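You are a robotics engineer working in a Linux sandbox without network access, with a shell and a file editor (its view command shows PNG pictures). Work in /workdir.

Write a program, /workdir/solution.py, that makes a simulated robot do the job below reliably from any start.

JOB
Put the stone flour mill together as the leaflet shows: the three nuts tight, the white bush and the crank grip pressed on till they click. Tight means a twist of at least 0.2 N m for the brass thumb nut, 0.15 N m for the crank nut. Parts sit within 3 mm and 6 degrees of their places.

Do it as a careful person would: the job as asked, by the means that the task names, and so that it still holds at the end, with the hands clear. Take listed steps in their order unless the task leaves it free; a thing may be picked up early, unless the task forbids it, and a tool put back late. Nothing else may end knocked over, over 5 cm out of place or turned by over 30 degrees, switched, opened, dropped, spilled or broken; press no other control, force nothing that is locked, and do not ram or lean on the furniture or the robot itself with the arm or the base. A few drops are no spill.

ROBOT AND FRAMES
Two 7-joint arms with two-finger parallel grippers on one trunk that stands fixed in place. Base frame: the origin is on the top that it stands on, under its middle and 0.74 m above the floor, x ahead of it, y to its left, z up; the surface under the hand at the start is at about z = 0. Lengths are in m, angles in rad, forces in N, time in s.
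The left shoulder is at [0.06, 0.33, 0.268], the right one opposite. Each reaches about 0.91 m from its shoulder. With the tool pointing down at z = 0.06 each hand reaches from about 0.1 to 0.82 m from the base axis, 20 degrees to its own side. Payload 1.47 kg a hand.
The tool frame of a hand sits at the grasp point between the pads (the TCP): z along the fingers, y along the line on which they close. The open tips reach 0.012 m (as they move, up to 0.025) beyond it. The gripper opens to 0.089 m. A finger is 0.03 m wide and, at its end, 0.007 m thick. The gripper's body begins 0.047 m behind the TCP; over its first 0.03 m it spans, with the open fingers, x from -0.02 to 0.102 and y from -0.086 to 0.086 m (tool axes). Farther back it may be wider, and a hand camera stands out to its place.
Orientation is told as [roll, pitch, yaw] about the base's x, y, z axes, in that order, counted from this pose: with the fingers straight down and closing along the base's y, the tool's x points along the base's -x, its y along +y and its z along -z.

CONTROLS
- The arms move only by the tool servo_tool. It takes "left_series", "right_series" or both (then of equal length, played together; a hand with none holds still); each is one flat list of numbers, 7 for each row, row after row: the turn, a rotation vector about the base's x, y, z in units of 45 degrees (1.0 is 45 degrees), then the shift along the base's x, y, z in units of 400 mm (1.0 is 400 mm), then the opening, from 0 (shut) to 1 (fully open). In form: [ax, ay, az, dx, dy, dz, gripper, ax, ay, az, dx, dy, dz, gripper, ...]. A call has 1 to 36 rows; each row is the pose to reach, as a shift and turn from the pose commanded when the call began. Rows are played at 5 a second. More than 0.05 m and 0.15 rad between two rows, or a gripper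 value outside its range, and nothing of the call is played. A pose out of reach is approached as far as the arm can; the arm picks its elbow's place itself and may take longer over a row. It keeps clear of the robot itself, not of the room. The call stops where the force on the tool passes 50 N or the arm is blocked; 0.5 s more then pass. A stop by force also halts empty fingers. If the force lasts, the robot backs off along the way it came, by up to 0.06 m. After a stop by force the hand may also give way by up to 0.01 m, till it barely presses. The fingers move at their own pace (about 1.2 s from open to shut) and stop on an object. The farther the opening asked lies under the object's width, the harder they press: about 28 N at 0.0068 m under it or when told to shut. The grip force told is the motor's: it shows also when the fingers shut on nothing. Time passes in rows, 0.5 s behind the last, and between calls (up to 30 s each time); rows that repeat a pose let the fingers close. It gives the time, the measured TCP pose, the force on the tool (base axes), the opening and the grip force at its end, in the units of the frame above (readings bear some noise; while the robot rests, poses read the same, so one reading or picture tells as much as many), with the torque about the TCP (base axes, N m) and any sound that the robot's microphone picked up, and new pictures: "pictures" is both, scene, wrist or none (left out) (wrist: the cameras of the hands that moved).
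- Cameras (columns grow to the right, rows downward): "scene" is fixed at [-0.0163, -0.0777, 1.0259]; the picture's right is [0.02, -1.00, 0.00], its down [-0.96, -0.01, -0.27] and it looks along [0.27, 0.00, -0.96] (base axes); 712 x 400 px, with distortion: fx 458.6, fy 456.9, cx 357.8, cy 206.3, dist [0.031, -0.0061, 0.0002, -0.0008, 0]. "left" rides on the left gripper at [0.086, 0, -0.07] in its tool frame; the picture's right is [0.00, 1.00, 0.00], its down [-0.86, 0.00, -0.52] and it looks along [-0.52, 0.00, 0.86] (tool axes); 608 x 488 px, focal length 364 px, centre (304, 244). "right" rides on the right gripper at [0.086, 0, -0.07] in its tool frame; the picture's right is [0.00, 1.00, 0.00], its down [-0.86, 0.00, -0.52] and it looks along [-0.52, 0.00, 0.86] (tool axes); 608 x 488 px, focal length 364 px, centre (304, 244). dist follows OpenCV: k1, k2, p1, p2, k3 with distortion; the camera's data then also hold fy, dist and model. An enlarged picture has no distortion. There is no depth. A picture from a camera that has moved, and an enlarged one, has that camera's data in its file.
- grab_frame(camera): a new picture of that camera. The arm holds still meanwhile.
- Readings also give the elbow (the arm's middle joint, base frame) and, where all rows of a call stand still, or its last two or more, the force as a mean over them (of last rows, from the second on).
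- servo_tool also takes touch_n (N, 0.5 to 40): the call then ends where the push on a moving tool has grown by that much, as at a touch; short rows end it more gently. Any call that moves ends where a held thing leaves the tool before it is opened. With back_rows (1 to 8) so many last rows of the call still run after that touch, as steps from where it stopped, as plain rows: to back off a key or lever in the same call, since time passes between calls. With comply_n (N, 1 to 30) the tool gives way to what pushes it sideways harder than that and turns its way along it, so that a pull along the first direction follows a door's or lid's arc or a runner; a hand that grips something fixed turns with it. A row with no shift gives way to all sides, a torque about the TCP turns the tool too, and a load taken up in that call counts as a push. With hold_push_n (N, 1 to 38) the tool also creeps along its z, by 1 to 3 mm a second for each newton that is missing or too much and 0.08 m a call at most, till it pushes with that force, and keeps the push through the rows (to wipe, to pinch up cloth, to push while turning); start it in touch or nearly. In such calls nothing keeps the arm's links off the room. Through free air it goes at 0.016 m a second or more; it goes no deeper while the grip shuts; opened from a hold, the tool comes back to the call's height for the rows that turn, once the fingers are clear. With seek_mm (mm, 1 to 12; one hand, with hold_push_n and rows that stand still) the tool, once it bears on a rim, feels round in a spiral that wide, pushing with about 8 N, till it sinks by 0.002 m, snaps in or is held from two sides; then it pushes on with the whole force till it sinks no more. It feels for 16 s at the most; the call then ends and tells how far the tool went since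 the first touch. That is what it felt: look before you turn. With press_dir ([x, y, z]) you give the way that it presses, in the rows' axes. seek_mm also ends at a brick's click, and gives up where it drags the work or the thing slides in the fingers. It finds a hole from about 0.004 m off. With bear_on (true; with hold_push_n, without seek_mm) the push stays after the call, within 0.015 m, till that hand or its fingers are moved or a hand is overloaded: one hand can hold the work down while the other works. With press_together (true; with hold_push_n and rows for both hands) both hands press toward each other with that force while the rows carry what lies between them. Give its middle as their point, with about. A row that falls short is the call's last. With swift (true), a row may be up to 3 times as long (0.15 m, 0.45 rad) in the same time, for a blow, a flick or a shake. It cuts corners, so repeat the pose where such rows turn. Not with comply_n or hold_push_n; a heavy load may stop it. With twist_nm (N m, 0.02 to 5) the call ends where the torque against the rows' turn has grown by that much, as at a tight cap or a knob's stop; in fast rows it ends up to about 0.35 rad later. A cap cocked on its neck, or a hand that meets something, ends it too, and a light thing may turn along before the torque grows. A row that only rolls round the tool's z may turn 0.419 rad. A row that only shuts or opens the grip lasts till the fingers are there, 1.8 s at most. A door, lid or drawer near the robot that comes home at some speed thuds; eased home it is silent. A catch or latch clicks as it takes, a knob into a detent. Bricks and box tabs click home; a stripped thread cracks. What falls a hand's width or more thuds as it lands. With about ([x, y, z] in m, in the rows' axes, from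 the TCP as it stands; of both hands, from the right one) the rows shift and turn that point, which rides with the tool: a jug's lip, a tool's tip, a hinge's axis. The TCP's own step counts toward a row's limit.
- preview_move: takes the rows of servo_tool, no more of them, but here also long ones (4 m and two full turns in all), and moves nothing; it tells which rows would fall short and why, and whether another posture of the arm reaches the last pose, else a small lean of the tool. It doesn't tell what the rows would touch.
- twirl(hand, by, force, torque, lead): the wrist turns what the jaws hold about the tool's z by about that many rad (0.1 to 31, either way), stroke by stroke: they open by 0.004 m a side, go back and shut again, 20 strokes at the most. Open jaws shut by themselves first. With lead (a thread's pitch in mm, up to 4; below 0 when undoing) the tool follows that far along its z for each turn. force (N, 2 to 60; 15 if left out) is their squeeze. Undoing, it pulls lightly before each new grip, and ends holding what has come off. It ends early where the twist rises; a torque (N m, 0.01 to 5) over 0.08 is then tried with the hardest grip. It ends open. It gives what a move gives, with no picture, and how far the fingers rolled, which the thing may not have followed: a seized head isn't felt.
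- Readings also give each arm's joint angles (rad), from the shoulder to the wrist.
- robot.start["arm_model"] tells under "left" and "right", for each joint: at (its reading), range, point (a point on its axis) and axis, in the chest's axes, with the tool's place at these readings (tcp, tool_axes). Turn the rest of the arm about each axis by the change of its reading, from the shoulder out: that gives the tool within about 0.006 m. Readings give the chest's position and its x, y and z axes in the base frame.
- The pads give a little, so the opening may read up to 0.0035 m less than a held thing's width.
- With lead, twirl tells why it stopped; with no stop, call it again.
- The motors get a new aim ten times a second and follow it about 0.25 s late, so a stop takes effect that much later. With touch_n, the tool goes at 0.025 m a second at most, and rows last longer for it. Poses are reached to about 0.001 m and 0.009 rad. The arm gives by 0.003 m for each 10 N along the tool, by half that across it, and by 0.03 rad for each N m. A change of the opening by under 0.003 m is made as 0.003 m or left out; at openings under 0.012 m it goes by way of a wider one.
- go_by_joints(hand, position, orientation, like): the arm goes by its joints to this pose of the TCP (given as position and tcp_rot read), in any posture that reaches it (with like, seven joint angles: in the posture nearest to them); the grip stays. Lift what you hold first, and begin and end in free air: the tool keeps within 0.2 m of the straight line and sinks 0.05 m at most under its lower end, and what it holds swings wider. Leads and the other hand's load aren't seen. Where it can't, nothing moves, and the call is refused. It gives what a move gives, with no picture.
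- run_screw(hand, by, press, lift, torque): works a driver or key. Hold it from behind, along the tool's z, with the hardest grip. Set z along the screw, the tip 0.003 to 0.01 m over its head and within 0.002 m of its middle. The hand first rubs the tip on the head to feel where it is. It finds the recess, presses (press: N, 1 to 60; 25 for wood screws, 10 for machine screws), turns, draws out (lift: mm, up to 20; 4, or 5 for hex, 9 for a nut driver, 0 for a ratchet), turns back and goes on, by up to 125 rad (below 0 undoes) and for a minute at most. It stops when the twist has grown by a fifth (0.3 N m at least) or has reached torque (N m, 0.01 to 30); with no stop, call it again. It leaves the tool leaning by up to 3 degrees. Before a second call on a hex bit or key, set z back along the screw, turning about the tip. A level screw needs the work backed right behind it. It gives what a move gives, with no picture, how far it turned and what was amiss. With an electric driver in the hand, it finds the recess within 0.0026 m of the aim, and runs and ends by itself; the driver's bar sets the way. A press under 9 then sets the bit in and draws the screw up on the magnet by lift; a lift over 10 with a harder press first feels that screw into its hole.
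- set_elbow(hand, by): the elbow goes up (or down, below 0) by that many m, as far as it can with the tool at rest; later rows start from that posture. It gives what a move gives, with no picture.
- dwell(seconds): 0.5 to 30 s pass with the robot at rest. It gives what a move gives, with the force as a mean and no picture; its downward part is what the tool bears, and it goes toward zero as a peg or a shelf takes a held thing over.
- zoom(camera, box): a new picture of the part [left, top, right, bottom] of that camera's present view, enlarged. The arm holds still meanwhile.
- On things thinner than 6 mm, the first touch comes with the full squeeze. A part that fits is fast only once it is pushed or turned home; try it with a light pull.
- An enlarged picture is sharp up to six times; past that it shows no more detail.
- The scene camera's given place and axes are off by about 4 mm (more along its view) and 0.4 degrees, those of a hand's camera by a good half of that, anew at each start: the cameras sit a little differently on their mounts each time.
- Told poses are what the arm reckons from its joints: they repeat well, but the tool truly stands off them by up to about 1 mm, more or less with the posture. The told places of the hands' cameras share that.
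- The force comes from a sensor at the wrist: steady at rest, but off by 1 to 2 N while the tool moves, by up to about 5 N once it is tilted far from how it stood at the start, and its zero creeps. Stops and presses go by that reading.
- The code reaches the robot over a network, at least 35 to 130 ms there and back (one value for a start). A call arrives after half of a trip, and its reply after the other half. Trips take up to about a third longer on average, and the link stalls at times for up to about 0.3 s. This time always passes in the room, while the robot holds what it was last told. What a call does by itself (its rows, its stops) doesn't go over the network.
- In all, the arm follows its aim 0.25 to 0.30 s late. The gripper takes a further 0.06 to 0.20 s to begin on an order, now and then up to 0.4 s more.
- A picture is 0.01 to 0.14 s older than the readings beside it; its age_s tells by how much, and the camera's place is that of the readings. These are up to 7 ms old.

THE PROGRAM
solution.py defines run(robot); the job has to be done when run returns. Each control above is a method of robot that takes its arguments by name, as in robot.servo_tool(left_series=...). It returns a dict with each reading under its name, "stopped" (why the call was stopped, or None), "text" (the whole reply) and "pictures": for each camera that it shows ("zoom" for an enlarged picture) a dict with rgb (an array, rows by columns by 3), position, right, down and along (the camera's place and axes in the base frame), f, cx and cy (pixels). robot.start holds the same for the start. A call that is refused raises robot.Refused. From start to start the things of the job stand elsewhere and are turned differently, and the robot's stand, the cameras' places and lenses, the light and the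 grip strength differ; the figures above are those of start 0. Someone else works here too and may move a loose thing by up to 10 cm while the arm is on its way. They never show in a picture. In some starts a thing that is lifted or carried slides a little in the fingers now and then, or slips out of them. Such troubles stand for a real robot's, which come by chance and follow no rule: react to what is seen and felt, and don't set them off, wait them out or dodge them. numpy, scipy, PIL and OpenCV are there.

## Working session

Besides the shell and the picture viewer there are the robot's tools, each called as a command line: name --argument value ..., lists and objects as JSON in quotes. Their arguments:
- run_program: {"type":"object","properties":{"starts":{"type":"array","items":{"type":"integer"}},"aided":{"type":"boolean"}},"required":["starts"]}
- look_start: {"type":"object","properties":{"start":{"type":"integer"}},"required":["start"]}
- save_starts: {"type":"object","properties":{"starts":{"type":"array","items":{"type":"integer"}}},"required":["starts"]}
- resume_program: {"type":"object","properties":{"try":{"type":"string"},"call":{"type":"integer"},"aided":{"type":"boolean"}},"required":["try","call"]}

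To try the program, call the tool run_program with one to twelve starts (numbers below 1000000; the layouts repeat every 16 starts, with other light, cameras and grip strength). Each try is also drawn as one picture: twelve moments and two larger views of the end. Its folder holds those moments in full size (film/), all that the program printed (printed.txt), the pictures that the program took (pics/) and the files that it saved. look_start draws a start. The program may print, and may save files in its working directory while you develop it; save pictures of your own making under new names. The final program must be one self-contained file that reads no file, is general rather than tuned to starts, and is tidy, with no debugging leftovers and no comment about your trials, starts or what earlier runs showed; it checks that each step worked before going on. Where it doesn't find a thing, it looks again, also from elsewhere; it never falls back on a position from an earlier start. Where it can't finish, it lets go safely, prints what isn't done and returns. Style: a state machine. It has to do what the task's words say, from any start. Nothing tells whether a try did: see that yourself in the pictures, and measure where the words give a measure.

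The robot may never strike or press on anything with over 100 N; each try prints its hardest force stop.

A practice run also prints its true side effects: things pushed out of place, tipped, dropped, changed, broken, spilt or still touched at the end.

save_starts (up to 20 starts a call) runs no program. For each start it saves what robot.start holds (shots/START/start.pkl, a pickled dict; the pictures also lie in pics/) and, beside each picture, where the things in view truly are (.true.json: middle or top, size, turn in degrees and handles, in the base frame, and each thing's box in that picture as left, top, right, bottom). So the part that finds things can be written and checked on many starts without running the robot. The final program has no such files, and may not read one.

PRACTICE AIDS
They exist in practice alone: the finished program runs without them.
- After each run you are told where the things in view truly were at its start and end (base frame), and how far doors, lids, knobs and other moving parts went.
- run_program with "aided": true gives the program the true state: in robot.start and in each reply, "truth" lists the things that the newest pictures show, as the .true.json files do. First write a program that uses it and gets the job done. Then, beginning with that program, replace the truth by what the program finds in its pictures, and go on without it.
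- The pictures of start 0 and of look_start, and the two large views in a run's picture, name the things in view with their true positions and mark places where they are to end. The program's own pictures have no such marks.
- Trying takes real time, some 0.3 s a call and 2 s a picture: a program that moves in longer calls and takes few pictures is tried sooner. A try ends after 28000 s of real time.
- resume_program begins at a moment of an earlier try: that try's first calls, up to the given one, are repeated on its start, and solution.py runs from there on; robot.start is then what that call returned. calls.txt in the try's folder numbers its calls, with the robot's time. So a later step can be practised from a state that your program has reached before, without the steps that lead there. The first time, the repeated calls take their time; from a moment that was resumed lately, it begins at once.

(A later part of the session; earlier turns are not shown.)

```bash
cd /workdir/work; cat src/c_parts.py
```

```text
# ---------------------------------------------------------------- the kit (sizes in mm)

SIXTH = TURN / 6
THREAD = 1 * MM
ALL_ROUND = tuple(range(0, 360, 15))


class Hold:
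    """Where the jaws can take an upright part: its width there, the place of their tips, their headings."""

    def __init__(self, width, tips, at=(0, 0), headings=ALL_ROUND):
        self.width, self.spot, self.headings = width * MM, np.array([*at, tips]) * MM, np.radians(headings)
        self.opening = self.width + min(16 * MM, 2 * self.width + 8 * MM)


class Kind:
    """A sort of part: its shape upright on its foot, its colour against the table's (lightness, red and blue on a
    log scale, and how much they vary), its holds (the first is the one for fitting it), and the turn after
    which it looks the same (none if it is round)."""

    def __init__(self, name, solids, colour, holds, period=0.0):
        self.name, self.solids, self.holds, self.period = name, solids, holds, period
        self.colour, gloss = np.array(colour[:3]), colour[3]
        self.shades = np.array([0.2 * gloss, *(0.025 + 0.1 * gloss * np.abs(self.colour[1:]))])
        self.low = np.min([solid.low for solid in solids], axis=0)
        self.high = np.max([solid.high for solid in solids], axis=0)
        self.middle, self.height = (self.low + self.high) / 2, self.high[2]
        self.corners = np.array(list(itertools.product(*zip(self.low, self.high))))


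def ring(outer, height, bevel, inner, lead_in):
    return Lathe([(inner, 0), (outer, 0), (outer, height - bevel), (outer - bevel, height),
                  (inner + lead_in, height), (inner, height - lead_in)])


def knob(radius, height):
    return Lathe([(0, 0), (7, 0), (7, 5), (radius, 5), (radius, height - 0.9), (radius - 0.9, height), (0, height)])


def base_solids():
    return [Prism([rectangle(-72, 72, -45, 45, 8)], 0, 46), Prism([rectangle(-71, 71, -44, 44, 7)], 46, 47),
            tube(0, 26.1, 47, 51, 1.2), tube(0, 3.9, 51, 81.5, 1.2),
            *(tube(0, 2.95, 47, 119.3, 1.0, (x, 0)) for x in (-54, 54)),
            Wire([(-29.8, -45.02, 7.7), (29.8, -45.02, 7.7), (29.8, -45.02, 39), (-29.8, -45.02, 39)])]


def drawer_solids():
    """The origin lies where the front plate meets the box."""
    return [Prism([rectangle(-28.6, 28.6, 0, 77.6), rectangle(-25.1, 25.1, 0.01, 73.8)], 0, 27.3),
            block(-25.1, 25.1, 0, 73.8, 0, 3.2), block(-33.6, 33.6, -5.8, 0, 0, 32.6),
            Prism([rectangle(-5.9, 5.9, -27.5, -5.8, 2)], 6, 25.3)]


def runner_solids():
    return [Lathe([(10.5, 0), (23.7, 0), (23.7, 19), (22.7, 20), (10.5, 20)]),
            Prism([arc(10.45), hexagon(12.3)], 10, 20), tube(4.2, 10.45, 0, 10),
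            *(Wire(level(arc(2.9, at=at), 20)) for at in arc(14.4, 0, 300, count=6))]


def bridge_solids():
    half = np.vstack([[(38, -10.9), (65.2, -12.5), (65.2, 12.5), (38, 10.9)], arc(29.8, 21.5, 158.5, count=24)])
    return [Prism([np.vstack([half, -half]), arc(16.5), arc(3.8, at=(54, 0)), arc(3.8, at=(-54, 0))], 0, 7.5)]


def crank_solids():
    outline = np.vstack([arc(11.9, 34.3, 325.7, count=40), arc(9, -132, 132, (72, 0), 34)])
    return [Prism([outline, hexagon(10.5)], 0, 7.7), tube(0, 3, 7.7, 25.3, 0.9, (72, 0))]


def shaft_solids():
    return [Prism([hexagon(11.5)], 1, 10), tube(0, 7, 10, 93.1), Prism([hexagon(10)], 93.1, 99.2),
            Prism([hexagon(8.4)], 100.5, 100.7), tube(0, 3, 100.7, 114.7, 1.0)]


def hopper_solids():
    return [Lathe([(12.5, 0), (15.5, 0), (15.5, 5), (18, 5), (29.6, 36), (29.6, 56), (27.6, 56), (26.6, 55),
                   (26.6, 36), (12.5, 5)])]


def plug(bore, stem, step, flange, height):
    return Lathe([(bore, 0), (stem, 0), (stem, step), (flange, step), (flange, height - 0.85),
                  (flange - 0.85, height), (bore, height)])


def grip_solids():
    return [Lathe([(3.2, 0), (8.9, 0), (10.85, 1.9), (10.85, 19.2), (12.3, 28), (10.8, 35), (6.1, 37.5), (0, 37.5),
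                   (0, 20), (3.2, 20)])]


ACROSS, LENGTHWISE, SLANTING = (0, 180), (90, 270), (-35, 35, 145, 215)
PIN = (72, 0)
GREEN, WOOD, BLACK, STEEL = (-0.4, -0.1, 0.01, 1), (-0.05, 0.19, -0.2, 1.3), (-0.7, 0, 0.01, 1.3), (-0.1, 0, 0, 1.6)
BASE = Kind("base", base_solids(), GREEN, [Hold(7.8, 65)], TURN)
CORK = Kind("cork pad", [ring(23.7, 8, 0.5, 4.25, 1)], (-0.24, 0.31, -0.32, 1), [Hold(47.2, 1.5)])
DRAWER = Kind("drawer", drawer_solids(), WOOD,
              [Hold(57.8, 6, (0, 22), LENGTHWISE), Hold(3.9, 10, (0, 75.7), ACROSS),
               *(Hold(3.7, 10, (x, 26), LENGTHWISE) for x in (-26.9, 26.9))], TURN)
DRAWER_KNOB = Hold(12, 7, (0, -24), LENGTHWISE)
SPRING = Kind("spring", [tube(4.9, 6.6, 1.3, 14.8)], STEEL, [Hold(14, 3)])
BED = Kind("bed stone", [ring(23.7, 16, 0.9, 7.9, 1)], (-0.35, 0.01, 0, 1), [Hold(48, 3)])
RUNNER = Kind("runner stone", runner_solids(), (0.12, 0.11, -0.14, 1), [Hold(48, 4)], SIXTH)
PILLAR = Kind("pillar", [ring(8.75, 53, 0.5, 3.5, 0.7)], BLACK, [Hold(18, 30)])
CASING = Kind("casing", [ring(29.7, 53, 0.7, 26.7, 0.7)], (-0.35, 0, 0, 1.3), [Hold(59.6, 30)])
BRIDGE = Kind("bridge", bridge_solids(), GREEN, [Hold(59, 1.3, headings=ACROSS), Hold(59, 1.3, headings=SLANTING)],
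              TURN / 2)
NUT = Kind("brass nut", [knob(12.35, 17)], (-0.1, 0.38, -0.55, 3), [Hold(25.4, 6)])
HOPPER = Kind("hopper", hopper_solids(), (-1.0, 0.52, -0.44, 2), [Hold(59.8, 37)])
SHAFT = Kind("shaft", shaft_solids(), STEEL, [Hold(14, 80)], SIXTH)
LID = Kind("lid", [Lathe([(9.4, 0), (26, 0), (26, 6), (29.7, 6), (29.7, 13.1), (28.9, 13.9), (10.3, 13.9),
                          (9.4, 13)])], WOOD, [Hold(59, 7)])
BUSH = Kind("bush", [plug(7.3, 9, 7.5, 13.25, 15.9)], (0.32, 0.02, -0.01, 1), [Hold(26.8, 9)])
CRANK = Kind("crank", crank_solids(), GREEN, [Hold(13.8, 1.3, (29, 0), ACROSS), Hold(24, 1.3, headings=SLANTING)], TURN)
WASHER = Kind("washer", [ring(10.55, 4.8, 0.4, 3.45, 0.6)], (0.2, 0.01, 0.01, 2), [Hold(21.2, 0.9)])
CRANK_NUT = Kind("crank nut", [knob(13.3, 17.2)], BLACK, [Hold(27.2, 6)])
GRIP = Kind("crank grip", grip_solids(), WOOD, [Hold(24.6, 20)])
HOLDER = Kind("shaft in its holder", [Prism([rectangle(-24, 24, -24, 24, 2), rectangle(-8, 8, -8, 8)], 0, 31.5),
                                      tube(0, 7, 31.5, 98), tube(0, 3, 98, 119.7)], WOOD, [], TURN / 4)


class State(enum.Enum):
    SURVEY = "look over the table and find the parts"
    CHOOSE = "work out what is to be done next"
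    LOCATE = "look at a part from close by"
    SEARCH = "give up the place where a part was thought to be"
    GRASP = "pick it up"
    SET_DOWN = "put it on a free spot of the table"
    DRAG = "drag the base toward a place where it can be worked on"
    ALIGN = "bring it over the mill and measure both"
    INSERT = "lower it to its seat"
    SLIDE = "start the drawer into its opening"
    CHECK = "let go and see that it sits"
    SHUT = "shut the drawer"
    TIGHTEN = "turn a nut tight"
    PRESS = "press the bush home"
    SQUEEZE = "squeeze the grip home"
    FINISH = "set the crank as the leaflet shows it"
    RECOVER = "get clear after trouble"
    LEAVE = "take the hands away and report"


class Step:
    """One part's fitting. Its seat lies in the frame of the part it ends on (the height in that of the base);
    it meets the part it slips over at the entry height, is set with so much push (N),
    and may stand proud of its seat until it is made fast."""

    def __init__(self, kind, at, entry, onto=BASE, over=None, push=12.0, fasten=None, proud=0.0, twist=0.0):
        self.kind, self.at, self.entry, self.proud = kind, np.array(at) * MM, entry * MM, proud * MM
        self.onto, self.over, self.push, self.fasten, self.twist = onto, over or onto, push, fasten, twist
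        self.period = SIXTH if kind is CRANK else kind.period


LEAFLET = [
    Step(CORK, (0, 0, 51), 81.5),
    Step(DRAWER, (0, -45, 9.2), 9.2, push=9, fasten=State.SHUT, proud=44),
    Step(SPRING, (0, 0, 59), 81.5),
    Step(BED, (0, 0, 59), 78),
    Step(RUNNER, (0, 0, 75.5), 81.5),
    Step(PILLAR, (54, 0, 47), 119),
    Step(PILLAR, (-54, 0, 47), 119),
    Step(CASING, (0, 0, 47), 95.5),
    Step(BRIDGE, (0, 0, 100), 119),
    Step(NUT, (54, 0, 107.5), 119, fasten=State.TIGHTEN, proud=6.5, twist=0.2),
    Step(NUT, (-54, 0, 107.5), 119, fasten=State.TIGHTEN, proud=6.5, twist=0.2),
    Step(HOPPER, (0, 0, 102.3), 107.5, BRIDGE),
    Step(SHAFT, (0, 0, 83.4), 95.5, RUNNER),
    Step(LID, (0, 0, 152.3), 158.3, HOPPER),
    Step(BUSH, (0, 0, 158.3), 176.5, LID, SHAFT, fasten=State.PRESS, proud=1.2),
    Step(CRANK, (0, 0, 176.3), 183, SHAFT, push=5),
    Step(WASHER, (0, 0, 184.2), 198, SHAFT),
    Step(CRANK_NUT, (0, 0, 188.6), 198, SHAFT, fasten=State.TIGHTEN, proud=5.8, twist=0.15),
    Step(GRIP, (*PIN, 184.2), 201.6, CRANK, push=2.5, fasten=State.SQUEEZE, proud=1.5),
]
```

```bash
cd /workdir/work; cat src/d_arm.py
```

```text
# ---------------------------------------------------------------- the arms

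OPEN = 0.0888
DOWN = np.diag([-1.0, 1.0, -1.0])
MOUNT = Pose((0.0855, 0.0, -0.0695), turned((0.0, -0.5436, 0.0)) @ about_z(math.pi / 2))
SIDES = ("left", "right")
UPPER_ARM, FOREARM, ELBOW_SET, WRIST, WRIST_OFFSET = 0.2977, 0.3512, 0.2225, 0.247, 0.076
LINK_RADIUS = 0.055


class Trouble(Exception):
    """A step did not go as it should; the state machine decides what comes next."""


def hand_pose(p, yaw, pitch=0.0):
    """A tool pose with the fingers down, pitched about the line on which they close."""
    return Pose(p, about_z(yaw) @ turned((0.0, pitch, 0.0)) @ DOWN)


def tip_length(opening):
    """How far the finger tips reach beyond the TCP."""
    return math.sqrt(0.055 ** 2 - (0.035465 - (OPEN - opening) / 2) ** 2) - 0.030


def line(start, goal, step=0.04, turn=0.13):
    """Rows from one pose straight to another."""
    swing = turn_of(goal.R @ start.R.T)
    count = max(1, math.ceil(np.linalg.norm(goal.p - start.p) / step), math.ceil(np.linalg.norm(swing) / turn))
    return [Pose(start.p + (goal.p - start.p) * share, turned(swing * share) @ start.R)
            for share in np.arange(1, count + 1) / count]


def path(start, legs):
    """Rows along several legs, each a goal with the length of its rows."""
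    rows = []
    for goal, step in legs:
        rows += line(rows[-1] if rows else start, goal, step)
    return rows


def fingers(opening):
    """The two fingers as solids in the tool's frame."""
    half, tip = opening / 2 / MM, tip_length(opening) / MM
    return [Box(-15, 15, side * half, side * (half + thick), tip - high, tip - low)
            for side in (-1, 1) for thick, low, high in ((7.3, 0, 11), (14, 11, 58))]


def hand_body(opening):
    """The rest of the gripper, its camera and the wrist as solids in the tool's frame."""
    half, tip = opening / 2 / MM, tip_length(opening) / MM
    knuckle = min(86, half + 50)
    return [Box(-19, 19, -half - 25, half + 25, -70, tip - 58), Box(-27, 27, -50, 50, -100, -47),
            Box(-19, 19, -knuckle, knuckle, -100, -min(35 + 0.6 * half, 58)), Box(-38, 38, -50, 50, -160, -100),
            Box(27, 103, -17, 17, -100, -62), Box(-56, -35, -25, 25, -118, -78), Box(-46, 46, -46, 46, -300, -160)]


def finger_lines(opening):
    """The straight edges of the fingers that their own camera sees."""
    half, tip = opening / 2 / MM, tip_length(opening) / MM - 1.25
    lines = []
    for s in (-1, 1):
        lines += [[(-10, s * half, tip), (10, s * half, tip)],
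                  [(-14, s * half, tip - 5), (-14, s * half, tip - 32)],
                  [(15, s * (half + 6.95), tip - 5), (15, s * (half + 6.95), tip - 16)]]
    return [Wire(points, closed=False) for points in lines]


def camera_mount(pictures):
    """How a camera sits on its hand, from where its pictures show the open fingers."""
    freedom = Freedom((8 * MM,) * 3, (5 * MM,) * 3 + (0.003,) * 3)
    mounts = [fit_model(finger_lines(OPEN), Pose(), [View(picture, MOUNT)], freedom, pivot=MOUNT.p).pose.inverse
              for picture in pictures]
    shift = np.median([mount.p for mount in mounts], axis=0)
    return min(mounts, key=lambda mount: np.linalg.norm(mount.p - shift)) @ MOUNT


class Arm:
    """One arm: its latest readings, the pose it was last told, what it holds, and its camera."""

    def __init__(self, robot, side):
        self.robot, self.side = robot, side
        self.sign = 1 if side == "left" else -1
        self.model = {name: np.array(value, float) for name, value in robot.start["arm_model"][side].items()}
        self.chest = np.array(robot.start["chest position"], float)
        self.shoulder = self.chest + self.model["point"][0]
        self.parking = hand_pose((0.28, self.sign * 0.73, 0.34), self.sign * 1.07 + math.pi)
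        self.mount, self.lens, self.grey = MOUNT, robot.start["pictures"][side], None
        self.opening = OPEN
        self.load = self.in_hand = self.retreat = None
        self.clicks = 0
        self.note(robot.start)
        self.aim = self.tool

    def note(self, reply):
        def reading(name):
            return np.array(reply[f"{self.side}_{name}"], float)

        self.tool = Pose(reading("position"), Rotation.from_euler("xyz", reading("tcp_rot")).as_matrix() @ DOWN)
        self.force, self.joints = reading("wrist_force"), reading("joint angles")
        self.width, self.squeeze = float(reading("gripper_width")), float(reading("gripper_force"))
        self.clicks += any(sound in str(reply.get("heard")) for sound in ("snap", "click"))
        self.reply = reply
        if self.load:
            self.load.pose = self.tool @ self.in_hand

    @property
    def spine(self):
        """Points along the arm from its foot to its wrist."""
        return np.vstack([np.linspace(self.shoulder * (1, 1, 0), self.shoulder, 9), self.frames(self.joints)[1]])

    # -- posture

    def posture(self, pose):
        """The joint angles that reach a pose with the elbow straight up, and the spare reach."""
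        hub, z = pose((0.0, 0.0, -WRIST)) - self.shoulder, pose.R[:, 2]
        forearm = unit(hub * (1, 1, 0))
        for _ in range(6):
            offset = unit(forearm - (forearm @ z) * z)
            x, y, up = hub - WRIST_OFFSET * offset
            bearing, out = math.atan2(y, x), math.hypot(x, y)
            span = math.hypot(out, up)
            bend = (UPPER_ARM ** 2 + span ** 2 - FOREARM ** 2) / (2 * UPPER_ARM * span)
            upper = math.atan2(up, out) + math.acos(min(max(bend, -1), 1))
            fore = math.atan2(up - UPPER_ARM * math.sin(upper), out - UPPER_ARM * math.cos(upper)) - ELBOW_SET
            forearm = np.array([math.cos(fore) * math.cos(bearing), math.cos(fore) * math.sin(bearing), math.sin(fore)])
        across = np.array([-math.sin(bearing), math.cos(bearing), 0.0])
        roll = angle_about(forearm, across, cross(forearm, z))
        wind = angle_about(z, offset, pose.R[:, 0])
        joints = np.array([-self.sign * bearing, 1.392 - upper, 0.0, 0.1815 + upper - fore, -self.sign * roll,
                           math.acos(min(max(forearm @ z, -1), 1)), -self.sign * wind])
        return joints, UPPER_ARM + FOREARM - 5 * MM - span

    def frames(self, joints):
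        """The tool's pose at these joint angles, and points along the arm from the shoulder to the wrist."""
        pose, points = Pose(self.chest), []
        for point, R in zip(self.model["point"], turned(self.model["axis"] * (joints - self.model["at"])[:, None])):
            points.append(pose(point))
            pose = pose @ Pose(point - R @ point, R)
        links = np.vstack([np.linspace(points[a], points[b], 6)[1:] for a, b in ((1, 3), (3, 4))])
        return pose @ Pose(self.model["tcp"], self.model["tool_axes"].T), links

    def swing(self, start, goal):
        """What the arm passes through when its joints turn evenly from one posture to another."""
        count = 3 + int(np.abs(goal - start) @ (20, 15, 10, 15, 8, 8, 3))
        return [self.frames(joints) for joints in np.linspace(start, goal, count)]

    def wound(self, pose, angle):
        """A pose with the fingers down, turned till the last joint stands at this angle."""
        return pose.spun(self.sign * (angle - self.posture(pose)[0][6]))

    def within_reach(self, pose):
        inward = unit((self.shoulder - pose.p) * (1, 1, 0))
        for _ in range(60):
            if self.posture(pose)[1] >= 0.008:
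                break
            pose = pose.shifted(0.004 * inward)
        return pose

    # -- motion

    def series(self, rows):
        values, turn = [], np.zeros(3)
        for pose in rows:
            short = turn_of(pose.R @ self.aim.R.T)
            turn = short if np.linalg.norm(short - turn) < math.pi else short - TURN * unit(short)
            values += [*turn / (math.pi / 4), *(pose.p - self.aim.p) / 0.4, min(max(self.opening / OPEN, 0.0), 1.0)]
        return [float(value) for value in values]

    def servo(self, rows, **options):
        self.note(self.robot.servo_tool(**{f"{self.side}_series": self.series(rows)}, pictures="none", **options))

    def arrived(self, goal):
        """Tells whether the tool got to where it was sent, and keeps track of the pose it was told."""
        off, twist, load = self.tool.p - goal.p, turn_of(self.tool.R @ goal.R.T), np.linalg.norm(self.force)
        there = np.linalg.norm(off) < (4 + 0.4 * load) * MM and np.linalg.norm(twist) < 0.04
        there, trust = there and not self.reply["stopped"], 0.15 * (load < 4)
        self.aim = Pose(goal.p + trust * off, turned(trust * twist) @ goal.R) if there else self.tool
        return there

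    def play(self, rows, **options):
        """Plays rows and tells whether all of them were reached."""
        while rows:
            now, rows = rows[:36], rows[36:]
            self.servo(now, **options)
            if not self.arrived(now[-1]):
                return False
        return True

    def move(self, goal, step=0.04, **options):
        return self.play(line(self.aim, goal, step), **options)

    def roll(self, angle, step=0.4, **options):
        """Turns the tool clockwise about its own axis, once the jaws are at their opening."""
        angles = np.linspace(0, angle, 1 + math.ceil(abs(angle) / step))
        return self.play([self.aim @ flat(0, 0, yaw=part) for part in angles], **options)

    def wind_to(self, angle):
        """Rolls till the last joint stands at this angle, counted clockwise."""
        return self.roll(angle + self.sign * self.joints[6])

    def set_opening(self, opening):
        self.opening = opening
        self.play([self.aim])

    def shut_on(self, width):
        """Shuts the jaws, and makes sure that they hold something of this width."""
        self.set_opening(0.0)
        if self.squeeze < 20:
            self.play([self.aim] * 3)
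        if abs(self.width - width) > 2.5 * MM:
            raise Trouble(f"the jaws closed to {self.width / MM:.0f} mm")

    def swing_to(self, goal, joints):
        """Goes by the joints to a pose and posture, or else along the same way in rows."""
        orientation = Rotation.from_matrix(goal.R @ DOWN).as_euler("xyz")
        try:
            self.note(self.robot.go_by_joints(hand=self.side, position=goal.p.tolist(),
                                              orientation=orientation.tolist(), like=joints.tolist()))
        except self.robot.Refused:
            stops = [tool for tool, _ in self.swing(self.joints, joints)[1:-1]] + [goal]
            return self.play(path(self.aim, [(stop, 0.04) for stop in stops]))
        return self.arrived(goal)

    def twirl(self, by, torque):
        """Screws on what lies between the jaws, and tells whether the torque was reached."""
        self.note(self.robot.twirl(hand=self.side, by=by, torque=torque, lead=THREAD / MM))
        self.aim, self.opening = self.tool, self.width
        return "torque" in str(self.reply["stopped"])

    def back_off(self):
        """Opens the jaws a little and goes back to the free pose that the tool came from."""
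        goal, self.retreat, self.opening = self.retreat, None, min(self.width + 0.016, OPEN)
        self.play([self.aim] + line(self.aim, Pose(goal.p, self.aim.R), 0.012))

    def lean(self, force):
        """Presses straight down, making up for the arm's give, and tells whether something clicked."""
        outward, start = unit((self.aim.p - self.shoulder) * (1, 1, 0)), self.aim
        clicks = self.clicks
        for _ in range(16):
            more = min(force + 2 - self.force[2], 4)
            goal = self.aim.shifted(MM * (0.12 * self.force * (1, 1, 0) - more * (0.45 * UP + 0.2 * outward)))
            self.servo([goal])
            self.aim = self.tool if self.reply["stopped"] else goal
            sunk = start.p[2] - self.tool.p[2]
            if self.clicks > clicks or self.reply["stopped"] or self.force[2] > force or sunk > 6 * MM:
                break
        self.move(start, 4 * MM)
        return self.clicks > clicks

    def haul(self, shift):
        """Drags a heavy thing over the table with part of its weight taken off, and then eases off."""
        start, end = self.aim, self.aim.raised(3 * MM).shifted(shift + 5 * MM * unit(shift))
        self.servo(path(start, [(start.raised(3 * MM), MM), (end, 4 * MM)]))
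        self.aim = self.tool if self.reply["stopped"] else end
        self.move(Pose((*self.tool.p[:2], start.p[2]), start.R), 3 * MM)

    # -- the camera

    def view_of(self, picture, tool=None):
        tool = tool or self.tool
        return View(picture, tool @ self.mount, [(fingers(self.width), tool)])

    def shots(self, pictures):
        """Shots from wide pictures, each with the tool's pose and the robot's links.
        The first ones also tell how the camera sits and how it shows the table."""
        if self.grey is None:
            self.mount = camera_mount([picture for picture, _, _ in pictures])
            self.grey = table_grey([self.view_of(picture) for picture, _, _ in pictures])
        return [Shot(self.view_of(picture, tool), self.grey, links) for picture, tool, links in pictures]

    def picture(self):
        return self.robot.grab_frame(camera=self.side)["pictures"][self.side]

    def close_view(self, points, margin=4 * MM):
        """An enlarged picture that takes in the given points."""
        whole = self.view_of(self.lens)
        size = whole.size.astype(float)
        pixels = np.clip(whole.project(points), 0, size)
        span = np.ptp(pixels, axis=0) + 2 * margin / abs(whole.grain(np.mean(points, axis=0)))
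        half = size / 2 * np.clip((span / size).max(), 1 / 6, 1.0)
        middle = np.clip((pixels.min(0) + pixels.max(0)) / 2, half, size - half)
        box = [int(round(value)) for value in (*(middle - half), *(middle + half))]
        return self.view_of(self.robot.zoom(camera=self.side, box=box)["pictures"]["zoom"])
```

```bash
cd /workdir/work; cat src/e_room.py
```

```text
# ---------------------------------------------------------------- the room

def skin(box, gap):
    """Points on the faces of a box."""
    axes = [np.linspace(a, b, math.ceil((b - a) / gap) + 1) for a, b in zip(box.low, box.high)]
    points = np.array(np.meshgrid(*axes)).reshape(3, -1).T
    return points[(np.isclose(points, box.low) | np.isclose(points, box.high)).any(axis=1)]


@functools.lru_cache(maxsize=None)
def hand_skin(millimetres):
    opening = millimetres * MM
    return np.vstack([skin(box, 8 * MM) for box in fingers(opening)]
                     + [skin(box, max(12 * MM, -0.2 * box.high[2])) for box in hand_body(opening)])


def hand_points(opening):
    """Points all over the fingers, the gripper, its camera and the wrist."""
    return hand_skin(round(min(max(opening, 0.0), OPEN) / MM))


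def swept_points(opening):
    """The same for a hand that turns all the way round."""
    points = hand_points(opening)
    return np.vstack([points[i % 7::7] @ about_z(i * TURN / 16) for i in range(16)])


@functools.lru_cache(maxsize=None)
def solid_points(solid):
    if isinstance(solid, Lathe):
        return np.vstack([solid.at + level(arc(r, count=17), z) for r, z in solid.profile])
    return np.vstack([along(level(solid.loops[0], z), 6 * MM)[0] for z in (solid.low[2], solid.high[2])])


@functools.lru_cache(maxsize=None)
def part_points(kind):
    return np.vstack([solid_points(solid) for solid in kind.solids if not isinstance(solid, Wire)])


def column(x, y, top, radius=0.0, half=None, yaw=0.0):
    """An upright obstacle: a round one, or an oblong one of these half sizes."""
    return (x, y, math.cos(yaw), math.sin(yaw), *(half or (0.0, 0.0)), radius, top)


def columns_of(solids, pose):
    for solid in solids:
        middle, half = pose((solid.low + solid.high) / 2), (solid.high - solid.low) / 2
        top = middle[2] + np.abs(pose.R[2]) @ half
        if isinstance(solid, Lathe) and abs(pose.R[2, 2]) > 0.95:
            yield column(*middle[:2], top, half[0])
        elif not isinstance(solid, Wire):
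            level_axis = np.abs(pose.R[2]).argmin()
            yaw = math.atan2(pose.R[1, level_axis], pose.R[0, level_axis])
            yield column(*middle[:2], top, half=tuple((np.abs(about_z(-yaw) @ pose.R) @ half)[:2]), yaw=yaw)


def gaps(points, columns):
    """For each point and column, how far the point is beside it and how far above it."""
    x, y, c, s, a, b, radius, top = np.asarray(columns, np.float32).T
    points = np.asarray(points, np.float32)
    dx, dy = points[:, :1] - x, points[:, 1:2] - y
    u, v = np.abs(c * dx + s * dy) - a, np.abs(c * dy - s * dx) - b
    beside = np.hypot(np.maximum(u, 0), np.maximum(v, 0)) + np.minimum(np.maximum(u, v), 0) - radius
    return beside, points[:, 2:] - top


def clearance(points, columns, enough=0.04):
    """How near the points come to any column; below zero they are within one."""
    low, high = points.min(axis=0), points.max(axis=0)
    beside, above = gaps([(*(low + high)[:2] / 2, low[2])], columns)
    near = (beside[0] < apart(low, high) / 2 + enough) & (above[0] < enough)
    if not near.any():
        return enough
    columns = np.asarray(columns)[near]
    beside, above = gaps(points[points[:, 2] < columns[:, 7].max() + enough], columns)
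    gap = np.hypot(np.maximum(beside, 0), np.maximum(above, 0)) + np.minimum(np.maximum(beside, above), 0)
    return min(float(gap.min()), enough)


TRUNK = [column(0, 0, 0.05, 0.058), column(-0.022, 0, 0.118, half=(0.1, 0.03)), column(-0.03, 0, 1.0, 0.045)]


def foot_of(arm):
    return column(*arm.shoulder[:2], 0.34, 0.066)


@dataclass(eq=False)
class Thing:
    """A part on the table, in a hand or, with its step, on the mill."""
    kind: Kind
    pose: Pose
    step: Step = None
    fast: bool = False

    @property
    def middle(self):
        return self.pose(self.kind.middle)

    @property
    def corners(self):
        return self.pose(self.kind.corners)

    @property
    def top(self):
        return self.corners[:, 2].max()

    @property
    def period(self):
        """The turn about the vertical after which it looks the same; none if it always does."""
        return self.kind.period if abs(self.pose.R[2, 2]) > 0.9 else TURN

    @property
    def columns(self):
        return list(columns_of(self.kind.solids, self.pose))


class Room:
    """What is known to stand within the arms' reach, the spots seen to be table, the poses that an arm failed
    to get to, the parts that were not where they were thought to be, and whether one may have fallen."""

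    def __init__(self, arms):
        self.arms = arms
        self.things, self.clutter, self.holder, self.denied, self.doubts = [], [], [], [], []
        self.floor = np.zeros((0, 3))
        self.upset = False

    def other(self, arm):
        return self.arms[1 - self.arms.index(arm)]

    @property
    def mill(self):
        return [thing for thing in self.things if thing.step or thing.kind is BASE]

    @property
    def loose(self):
        return [thing for thing in self.things if not thing.step and thing.kind is not BASE]

    @property
    def movable(self):
        """The loose parts that can be put aside; the shaft only stands in its holder."""
        return [thing for thing in self.loose if thing.kind is not SHAFT or thing.pose.lean > 0.5]

    @property
    def base(self):
        return self.fitted(BASE)

    def fitted(self, kind):
        return next(thing for thing in self.mill if thing.kind is kind)

    @property
    def fixed(self):
        """What is not to be moved, as columns."""
        return [*TRUNK, *self.clutter, *self.holder]

    @property
    def missing(self):
        kit = collections.Counter([BASE] + [step.kind for step in LEAFLET])
        return list((kit - collections.Counter(thing.kind for thing in self.things)).elements())

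    def add(self, things, shots):
        for thing in things:
            if thing.kind is BASE:
                thing.pose = lettered_way(thing, shots)
            elif thing.kind is HOLDER:
                self.holder, thing = thing.columns[:1], Thing(SHAFT, thing.pose.raised(5 * MM))
            self.things.append(thing)

    def done(self, step):
        return next((thing for thing in self.things if thing.step is step), None)

    def seat(self, step, mate=None):
        """Where a step's part comes to rest, going by the part it ends on or by another mate."""
        frame = self.fitted(mate or step.onto).pose
        home = flat(*frame(step.at * (1, 1, 0))[:2], step.at[2], frame.yaw)
        return drawn_out(home, step.proud) if step.kind is DRAWER else home.raised(step.proud)

    def move_mill(self, pose):
        change = pose @ self.base.pose.inverse
        for thing in self.mill:
            thing.pose = change @ thing.pose

    def bodies(self, around):
        """The parts that may hide some of this one."""
        return [(thing.kind.solids, thing.pose) for thing in self.things
                if thing is not around and apart(thing.middle, around.middle) < 0.2]


class Space:
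    """What one arm has to keep clear of, with the other arm parked or at a given pose."""

    def __init__(self, room, arm, without=(), other_tool=None):
        self.room, self.arm, other = room, arm, room.other(arm)
        tool, links = other.frames(other.posture(other_tool or other.parking)[0])
        columns = [*room.fixed, foot_of(other), *columns_of(fingers(0.05) + hand_body(0.05), tool),
                   *(column(x, y, z + LINK_RADIUS, LINK_RADIUS) for x, y, z in links),
                   *(piece for thing in room.things if thing not in without for piece in thing.columns)]
        self.for_links, self.for_hand = np.array(columns), np.array(columns + [foot_of(arm)])

    def gap(self, tool, links, points):
        return min(clearance(tool(points), self.for_hand), clearance(links, self.for_links, 0.1) - LINK_RADIUS)

    def comfort(self, tool):
        """How far the arm is from its limits at a pose: above zero it gets there, from one on with room to spare."""
        joints, reach = self.arm.posture(tool)
        wrist = tool((0.0, 0.0, -WRIST))
        if any(arm is self.arm and apart(pose.p, tool.p) < 0.02 and pose.angle_to(tool) < 0.3
               for arm, pose in self.room.denied):
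            return -1.0
        return min((2.75 - max(abs(joints[4]), abs(joints[6]))) / 0.6, (3.15 - joints[3]) / 0.1, (reach - 0.008) / 0.04,
                   (joints[5] - 0.05 - 0.3 * min(abs(joints[4]), 1)) / 0.15,
                   *((apart(wrist, arm.shoulder) - 0.185) / 0.04 for arm in self.room.arms))

    def ease(self, tool, points, rise=0.06):
        """Like comfort, for a hand that comes down to a pose and has to pass what stands there."""
        comfort = min(self.comfort(tool), self.comfort(tool.raised(rise)))
        if comfort < 0:
            return comfort
        links = self.arm.frames(self.arm.posture(tool)[0])[1]
        over_table = tool(points[points[:, 2] < -0.03])[:, 2].min()
        room = (min(self.gap(tool, links, points), over_table) - 3 * MM) / 0.012
        return min(comfort, room, 1.0) + 0.04 * (min(comfort, 3) + min(room, 3)) * (room > 0)

    def passage(self, start, goal, points, margin):
        """The stops (pose and joints) within a clear swing between two postures, close enough to follow it;
        None if it isn't clear. The margin is a function of the tool's place."""
        frames = self.arm.swing(start, goal)
        if any(self.gap(tool, links, points) < margin(tool.p) or tool(points)[:, 2].min() < 0.02 for tool, links in frames):
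            return None
        places = np.array([tool.p for tool, _ in frames])
        bulge = np.linalg.norm(places - np.linspace(places[0], places[-1], len(places)), axis=1).max()
        sag = min(places[0, 2], places[-1, 2]) - places[:, 2].min()
        legs = math.ceil(math.sqrt(max(bulge / 0.16, sag / 0.035, 1.0)))
        return [(self.arm.frames(joints)[0], joints) for joints in np.linspace(start, goal, legs + 1)[1:-1]]

    def ways(self, goal):
        """The stops of ways to above a goal: straight across and ever higher, and then with a detour."""
        arm = self.arm

        def ends(height):
            return [arm.within_reach(pose.raised(max(0.0, height - pose.p[2]))) for pose in (arm.aim, goal)]

        yield from map(ends, np.arange(0.06, 0.42, 0.02))
        for height in (0.3, 0.38, 0.2):
            (first, last), detours = ends(height), []
            for out, bearing, end in itertools.product((0.33, 0.45), np.arange(-1.6, 1.7, 0.4), (first, last)):
                stop = hand_pose(arm.shoulder * (1, 1, 0) + about_z(bearing) @ (out, 0, height), 0.0)
                detours.append(arm.wound(stop, arm.posture(end)[0][6]))
            detours.sort(key=lambda stop: apart(stop.p, first.p) + apart(stop.p, last.p))
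            yield from ([first, stop, last] for stop in detours if self.comfort(stop) > 0)

    def route(self, goal, points):
        """The pose to rise to and the stops to swing through, on a way with room to spare or else a narrow one."""
        arm = self.arm
        here, plain = min(self.gap(*arm.frames(arm.joints), points), 0.005), arm.posture(arm.tool)[0]
        for margin in (lambda place: 0.018, lambda place: min(0.005, here - 2 * MM + 0.1 * apart(place, arm.tool.p))):
            for stops in self.ways(goal):
                postures, swings = [arm.posture(stop)[0] for stop in stops], []
                postures[0] = arm.joints + wrap(postures[0] - plain)
                for start, end, stop in zip(postures, postures[1:], stops[1:]):
                    between = self.passage(start, end, points, margin)
                    if between is None:
                        break
                    swings += [*between, (stop, end)]
                else:
                    return stops[0], swings
        return None
```

```bash
cd /workdir/work; cat src/f_find.py
```

```text
# ---------------------------------------------------------------- finding things on the table

CLUTTER_TOP = 0.27


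def tones(view):
    """A picture's lightness and hue on a log scale, and where it is even."""
    tone = cv2.GaussianBlur(np.log(view.rgb.astype(np.float32) + 20), (0, 0), 0.9)
    light = tone.mean(axis=2)
    slope = np.hypot(*(cv2.Sobel(light, -1, *d, scale=1 / 8) for d in ((1, 0), (0, 1))))
    return light, tone - light[..., None], slope < 0.012 + 2.2 * np.percentile(slope[::4, ::4], 30)


def patches(mask):
    """The connected patches of a mask, as labels and the size of each."""
    _, labels, stats, _ = cv2.connectedComponentsWithStats(mask.astype(np.uint8), connectivity=4)
    return labels, stats[:, cv2.CC_STAT_AREA] * (np.arange(len(stats)) > 0)


def table_grey(views):
    """The table's lightness and hue as one camera shows them: those of the largest even, grey patch."""
    greys = []
    for light, hue, even in map(tones, views):
        labels, sizes = patches(even & (light > 4.2) & (np.abs(hue).max(axis=2) < 0.16))
        patch = labels == sizes.argmax()
        greys.append([np.median(light[patch]), *np.median(hue[patch], axis=0)])
    return np.median(greys, axis=0)


class Shot:
    """A wide view of the table: where it shows bare table, and all colours as they differ from the table's.
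    The robot's own links, given as points, are never taken for table."""

    def __init__(self, view, grey, links=()):
        light, hue, even = tones(view)
        light, hue = light - grey[0], hue - grey[1:].astype(np.float32)
        plain = (even & (np.linalg.norm(hue, axis=2) < 0.025) & (light > -0.7) & (light < 0.35)).astype(np.uint8)
        for point in links:
            if view.grain(point) > 0.05 / view.f:
                cv2.circle(plain, np.round(view.project(point)).astype(int).tolist(), int(0.07 / view.grain(point)), 0, -1)
        grain = view.pose.p[2] / view.f
        gap = cv2.getStructuringElement(cv2.MORPH_ELLIPSE, (1 + 2 * round(5 * MM / grain),) * 2)
        labels, sizes = patches(cv2.morphologyEx(plain, cv2.MORPH_OPEN, gap))
        self.view, self.bare = view, (sizes * grain ** 2 > 0.004)[labels].astype(np.uint8)
        light -= np.median(light[self.bare > 0]) if self.bare.any() else 0.0
        self.colours = np.dstack([light, hue[..., 0], hue[..., 2]]).astype(np.float16)

    def colour_of(self, thing):
        pixels = self.view.project(thing.corners)
        low, high = np.maximum(pixels.min(0), 0), np.minimum(pixels.max(0), self.view.size - 1)
        grid = np.stack(np.meshgrid(*np.linspace(low, high, 22).T), -1).reshape(-1, 2)
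        on_it = hidden(self.view.on_level(grid, -MM), self.view.pose.p, [(thing.kind.solids, thing.pose)])
        columns, rows = np.round(grid[on_it] if on_it.any() else grid).astype(int).T
        return np.median(self.colours[rows, columns].astype(float), axis=0)

    def sight_of(self, thing):
        """The share of a part that is in the picture and clear of the fingers."""
        points, view = np.vstack([thing.corners, (thing.corners + thing.middle) / 2]), self.view
        return np.mean(view.shows(view.project(points), 0) & ~hidden(points, view.pose.p, view.bodies))

    def sees_through(self, thing):
        pixel = self.view.project(thing.middle)
        return bool(self.view.shows(pixel) and self.bare[int(pixel[1]), int(pixel[0])])

    def confirm(self, agreed):
        """Keeps only the bare patches that other pictures bear out in good part."""
        labels, sizes = patches(self.bare)
        self.bare &= (np.bincount(labels.ravel(), agreed.ravel()) > 0.25 * sizes)[labels]

    def forget(self, thing):
        """Counts a part, with the shadow round it, as bare table, unless something else hides it."""
        near, round_it = np.zeros((2, *self.bare.shape), np.uint8)
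        for outline in outlines(thing.kind, thing.pose, self.view.project):
            for mask, width in ((near, 0.018), (round_it, 0.05)):
                cv2.fillPoly(mask, [outline], 1)
                cv2.polylines(mask, [outline], True, 1, max(1, int(width / max(self.view.grain(thing.pose.p), 1e-4))))
        if 3 * np.sum(self.bare[round_it > near]) > np.sum(round_it > near):
            self.bare |= near


def outlines(kind, pose, project):
    """Polygons that together cover a part in a picture or on a map."""
    for solid in kind.solids:
        if not isinstance(solid, Wire):
            pixels = np.round(project(pose(solid_points(solid)))).astype(np.int32)
            is_plate = isinstance(solid, Prism) and solid.high[2] < 0.01 and abs(pose.R[2, 2]) > 0.9
            yield from np.split(pixels, 2) if is_plate else [cv2.convexHull(pixels)]


class Chart:
    """A grid over the table; rows run along y and columns along x."""

    def __init__(self, cell):
        self.cell, self.low = cell, np.array([-0.04, -0.84])
        self.size = [round(0.88 / cell), round(1.68 / cell)]

    def place(self, columns, rows):
        return self.low[0] + self.cell * columns, self.low[1] + self.cell * rows

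    def warp(self, view, z):
        """The mapping from a picture to the grid, laid at this height."""
        pixels = (view.size * np.array([(0.3, 0.3), (0.7, 0.3), (0.7, 0.7), (0.3, 0.7)])).astype(np.float32)
        cells = (view.on_level(pixels, z)[:, :2] - self.low) / self.cell
        return cv2.getPerspectiveTransform(pixels, cells.astype(np.float32))

    def empty(self, shots, z):
        """How many pictures see through each cell, at this height, to bare table."""
        return sum(cv2.warpPerspective(shot.bare, self.warp(shot.view, z), self.size, flags=cv2.INTER_NEAREST)
                   for shot in shots)


def guises(kind, fallen):
    """How a part may be met on the table: as it is laid out or, if it has fallen, any way up."""
    on_side, upside_down = turned((0.0, math.pi / 2 - 0.048 * (kind is GRIP), 0.0)), turned((0.0, math.pi, 0.0))
    attitudes = [np.eye(3)] if fallen or kind not in (GRIP, SHAFT) else []
    if kind is GRIP or (fallen and kind is not BASE and kind.height > 0.3 * (kind.high - kind.low)[1]):
        attitudes.append(on_side)
    if fallen and kind in (DRAWER, RUNNER, NUT, HOPPER, LID, BUSH, CRANK_NUT, GRIP):
        attitudes.append(upside_down)
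    return [Thing(kind, resting(kind, R)) for R in attitudes] + [Thing(HOLDER, Pose())] * (kind is SHAFT)


def candidates(guise, shots, chart):
    """The places where an island in the bare table has about the outline of a part, the likeliest first."""
    kind, body = guise.kind, max(guise.kind.solids, key=lambda solid: np.prod(solid.high - solid.low))
    filled = np.float32(chart.empty(shots, 0.7 * guise.pose(solid_points(body))[:, 2].max()) == 0)
    half = int((extent(kind.solids)[1] + 0.016) / chart.cell)
    poses = [guise.pose.spun(yaw, 0 * UP) for yaw in np.arange(0, guise.period - 0.01, TURN / 24)]
    poses = poses if guise.period > SIXTH else [guise.pose]
    score, which = np.zeros_like(filled), np.zeros(filled.shape, np.uint8)
    for number, pose in enumerate(poses):
        shape = np.zeros((2 * half + 1,) * 2, np.uint8)
        for outline in outlines(kind, pose, lambda points: points[:, :2] / chart.cell + half):
            cv2.fillPoly(shape, [outline], 1)
        outside = cv2.distanceTransform(1 - shape, cv2.DIST_L2, 3) * chart.cell
        core, rim = outside <= 2.5 * MM, (outside > 6 * MM) & (outside < 14 * MM)
        match = cv2.filter2D(filled, -1, (core / core.sum() - rim / rim.sum()).astype(np.float32))
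        which[match > score], score = number, np.maximum(score, match)
    while score.max() > 0.3:
        _, peak, _, (column, row) = cv2.minMaxLoc(score)
        cv2.circle(score, (column, row), int(0.016 / chart.cell), 0.0, -1)
        yield peak, Thing(kind, poses[which[row, column]].shifted((*chart.place(column, row), 0)))


def likeness(thing, shots):
    """Sets a candidate's place right, and tells how well the nearest pictures bear out its edges and colour."""
    kind = thing.kind
    shots = sorted((shot for shot in shots if shot.sight_of(thing) > 0.4),
                   key=lambda shot: np.linalg.norm(thing.middle - shot.view.pose.p) - shot.sight_of(thing))[:4]

    def off_colour():
        misses = [np.linalg.norm((shot.colour_of(thing) - kind.colour) / kind.shades) for shot in shots]
        return np.percentile(misses, 25) if shots else math.inf

    if off_colour() > 4:
        return 0.0
    turns = np.radians(range(-12, 13, 3) if thing.period > SIXTH else (0,))
    spread = (5 * MM, 5 * MM, 0, 0, 0, 0.1 * (len(turns) > 1))
    freedom = Freedom((9 * MM, 9 * MM, 0), spread, [(0, 0, turn) for turn in turns])
    views = [shot.view.cut(thing.corners, 0.02) for shot in shots]
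    poses = [search_pose(kind.solids, thing.pose, view, freedom, (), view.grain(thing.pose.p)) for view in views]
    middles = np.array([pose(kind.middle) for pose in poses])
    scatter = np.linalg.norm(middles - np.median(middles, axis=0), axis=1)
    fit = fit_model(kind.solids, poses[scatter.argmin()], views, Freedom((0, 0, 0), spread))
    thing.pose = fit.pose
    return fit.share - 0.15 * max(off_colour() - 1, 0) - 0.02 * np.median(scatter) / MM - 0.15 / len(views)


def overlap(a, b):
    points = [np.vstack([thing.pose(part_points(thing.kind)), thing.middle * (1, 1, 0)]) for thing in (a, b)]
    return min(clearance(points[0], b.columns), clearance(points[1], a.columns)) < -4 * MM


def proposals(kind, known, fallen, shots):
    """Candidates for a part, each with a score, leaving out what stands where known things do."""
    for guise in guises(kind, fallen):
        fresh = ((outline, thing) for outline, thing in candidates(guise, shots, Chart(2 * MM))
                 if not any(overlap(thing, other) for other in known))
        for outline, thing in itertools.islice(fresh, int(8 + 0.2 / extent(kind.solids)[1])):
            yield likeness(thing, shots) + 0.5 * outline - 0.1 * (thing.pose.lean > 3), thing


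def find_parts(wanted, known, room, shots, least):
    """Shares the likely places out among the wanted parts. The kit's parts lie together, so what lies far from
    the rest counts for less, and so does a place where a close look did not find the part."""
    found = sorted(((score, kind, thing) for kind in dict.fromkeys(wanted)
                    for score, thing in proposals(kind, known, room.upset, shots) if score > least),
                   key=lambda entry: -entry[0])
    if not found:
        return []
    centre = np.median([thing.middle for thing in known or [entry[2] for entry in found[:12]]], axis=0)
    places, worth, choices = [], np.zeros((len(wanted), len(found))), {}
    for score, kind, thing in found:
        score -= max(apart(thing.middle, centre) - 0.45, 0) + least
        score -= 0.15 * sum(other.kind is kind and apart(other.middle, thing.middle) < 0.012 for other in room.doubts)
        place = next((i for i, other in enumerate(places) if overlap(thing, other)), len(places))
        places += [thing] * (place == len(places))
        for row in (row for row, other in enumerate(wanted) if other is kind and score > worth[row, place]):
            worth[row, place], choices[row, place] = score, thing
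    return [choices[pair] for pair in zip(*linear_sum_assignment(worth, maximize=True)) if pair in choices]


def lettered_way(base, shots):
    """The base's pose or its half turn, whichever has the bright lettering over the drawer's opening."""
    strip = level(np.mgrid[-40:41:2, -41:-28:2].reshape(2, -1).T, 47) * MM

    def brightness(pose):
        return sum(np.mean(sampled(shot.view.rgb, shot.view.project(pose(strip))))
                   for shot in shots if shot.sight_of(base) > 0.9)

    return max((base.pose, base.pose.spun(math.pi)), key=brightness)


def camera_tilts(albums, things):
    """For each camera's album of shots, the small turn about the finger tips that makes them all agree on where
    the parts are. The parts are moved to those places."""
    tips, sightings = MOUNT.inverse((0, 0, tip_length(OPEN))), []
    freedom = Freedom((5 * MM, 5 * MM, 0), (5 * MM, 5 * MM, 0, 0, 0, 0))
    for (camera, album), (number, thing) in itertools.product(enumerate(albums), enumerate(things)):
        for view in (shot.view for shot in album if shot.sight_of(thing) == 1):
            fit = fit_model(thing.kind.solids, thing.pose, [view.cut(thing.corners, 0.012)], freedom)
            if fit.share > 0.5:
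                sightings.append((camera, number, view.pose, view.pose.inverse(fit.pose(thing.kind.middle))))

    def unpack(values):
        turns, shifts = values[:6].reshape(2, 3) * 0.002, level(values[6:].reshape(-1, 2), 0) * 0.01
        return [Pose(tips - turned(turn) @ tips, turned(turn)) for turn in turns], shifts

    def misses(values):
        tilts, shifts = unpack(values)
        middles = [thing.middle + shift for thing, shift in zip(things, shifts)]
        rays = [unit((pose @ tilts[camera]).inverse(middles[number])) - unit(seen)
                for camera, number, pose, seen in sightings]
        return np.concatenate([0.5 * values, np.ravel(rays) / 0.001])

    tilts, shifts = unpack(least_squares(misses, np.zeros(6 + 2 * len(things)), loss="soft_l1", ftol=1e-4).x)
    for thing, shift in zip(things, shifts):
        thing.pose = thing.pose.shifted(shift)
    return tilts


def map_room(room, shots):
    """Notes the bare table, and everything else that the pictures can't see through as columns of clutter."""
    chart = Chart(8 * MM)
    agreed = np.uint8(chart.empty(shots, 0.0) > 1)
    for shot in shots:
        shot.confirm(cv2.warpPerspective(agreed, chart.warp(shot.view, 0.0), shot.view.size.tolist(),
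                                         flags=cv2.INTER_NEAREST | cv2.WARP_INVERSE_MAP))
        for thing in room.things:
            shot.forget(thing)
    labels, sizes = patches(chart.empty(shots, 0.0) > 0)
    x, y = chart.place(*np.meshgrid(*map(np.arange, chart.size)))
    cells = np.stack([x, y, 0 * x], axis=-1)
    room.floor = cells[::2, ::2][((labels == sizes.argmax()) & (x > 0.1))[::2, ::2]]
    known = [*room.holder, *(piece for thing in room.things for piece in thing.columns)] or TRUNK
    standing = np.array([gaps(row, known)[0].min(axis=1) > 0.012 for row in cells]) & (x > 0.06)
    heights = np.zeros_like(x)
    for foot in (np.zeros(2), *(arm.shoulder for arm in room.arms)):
        standing &= np.hypot(x - foot[0], y - foot[1]) > 0.11
    for z in np.arange(4 * MM, CLUTTER_TOP, 0.02):
        standing &= chart.empty(shots, z) == 0
        heights[standing] = z + 0.02
    room.clutter = [column(room.floor[:, 0].max() + 0.11, 0, 1, half=(0.1, 1))]
    for i, strip in enumerate(heights.T):
        for top, run in itertools.groupby(enumerate(strip), key=lambda cell: cell[1]):
            rows = [row for row, _ in run]
            if top:
                half = np.array([1, len(rows)]) * chart.cell / 2
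                room.clutter.append(column(*chart.place(i, np.mean(rows)), top, half=tuple(half)))
```

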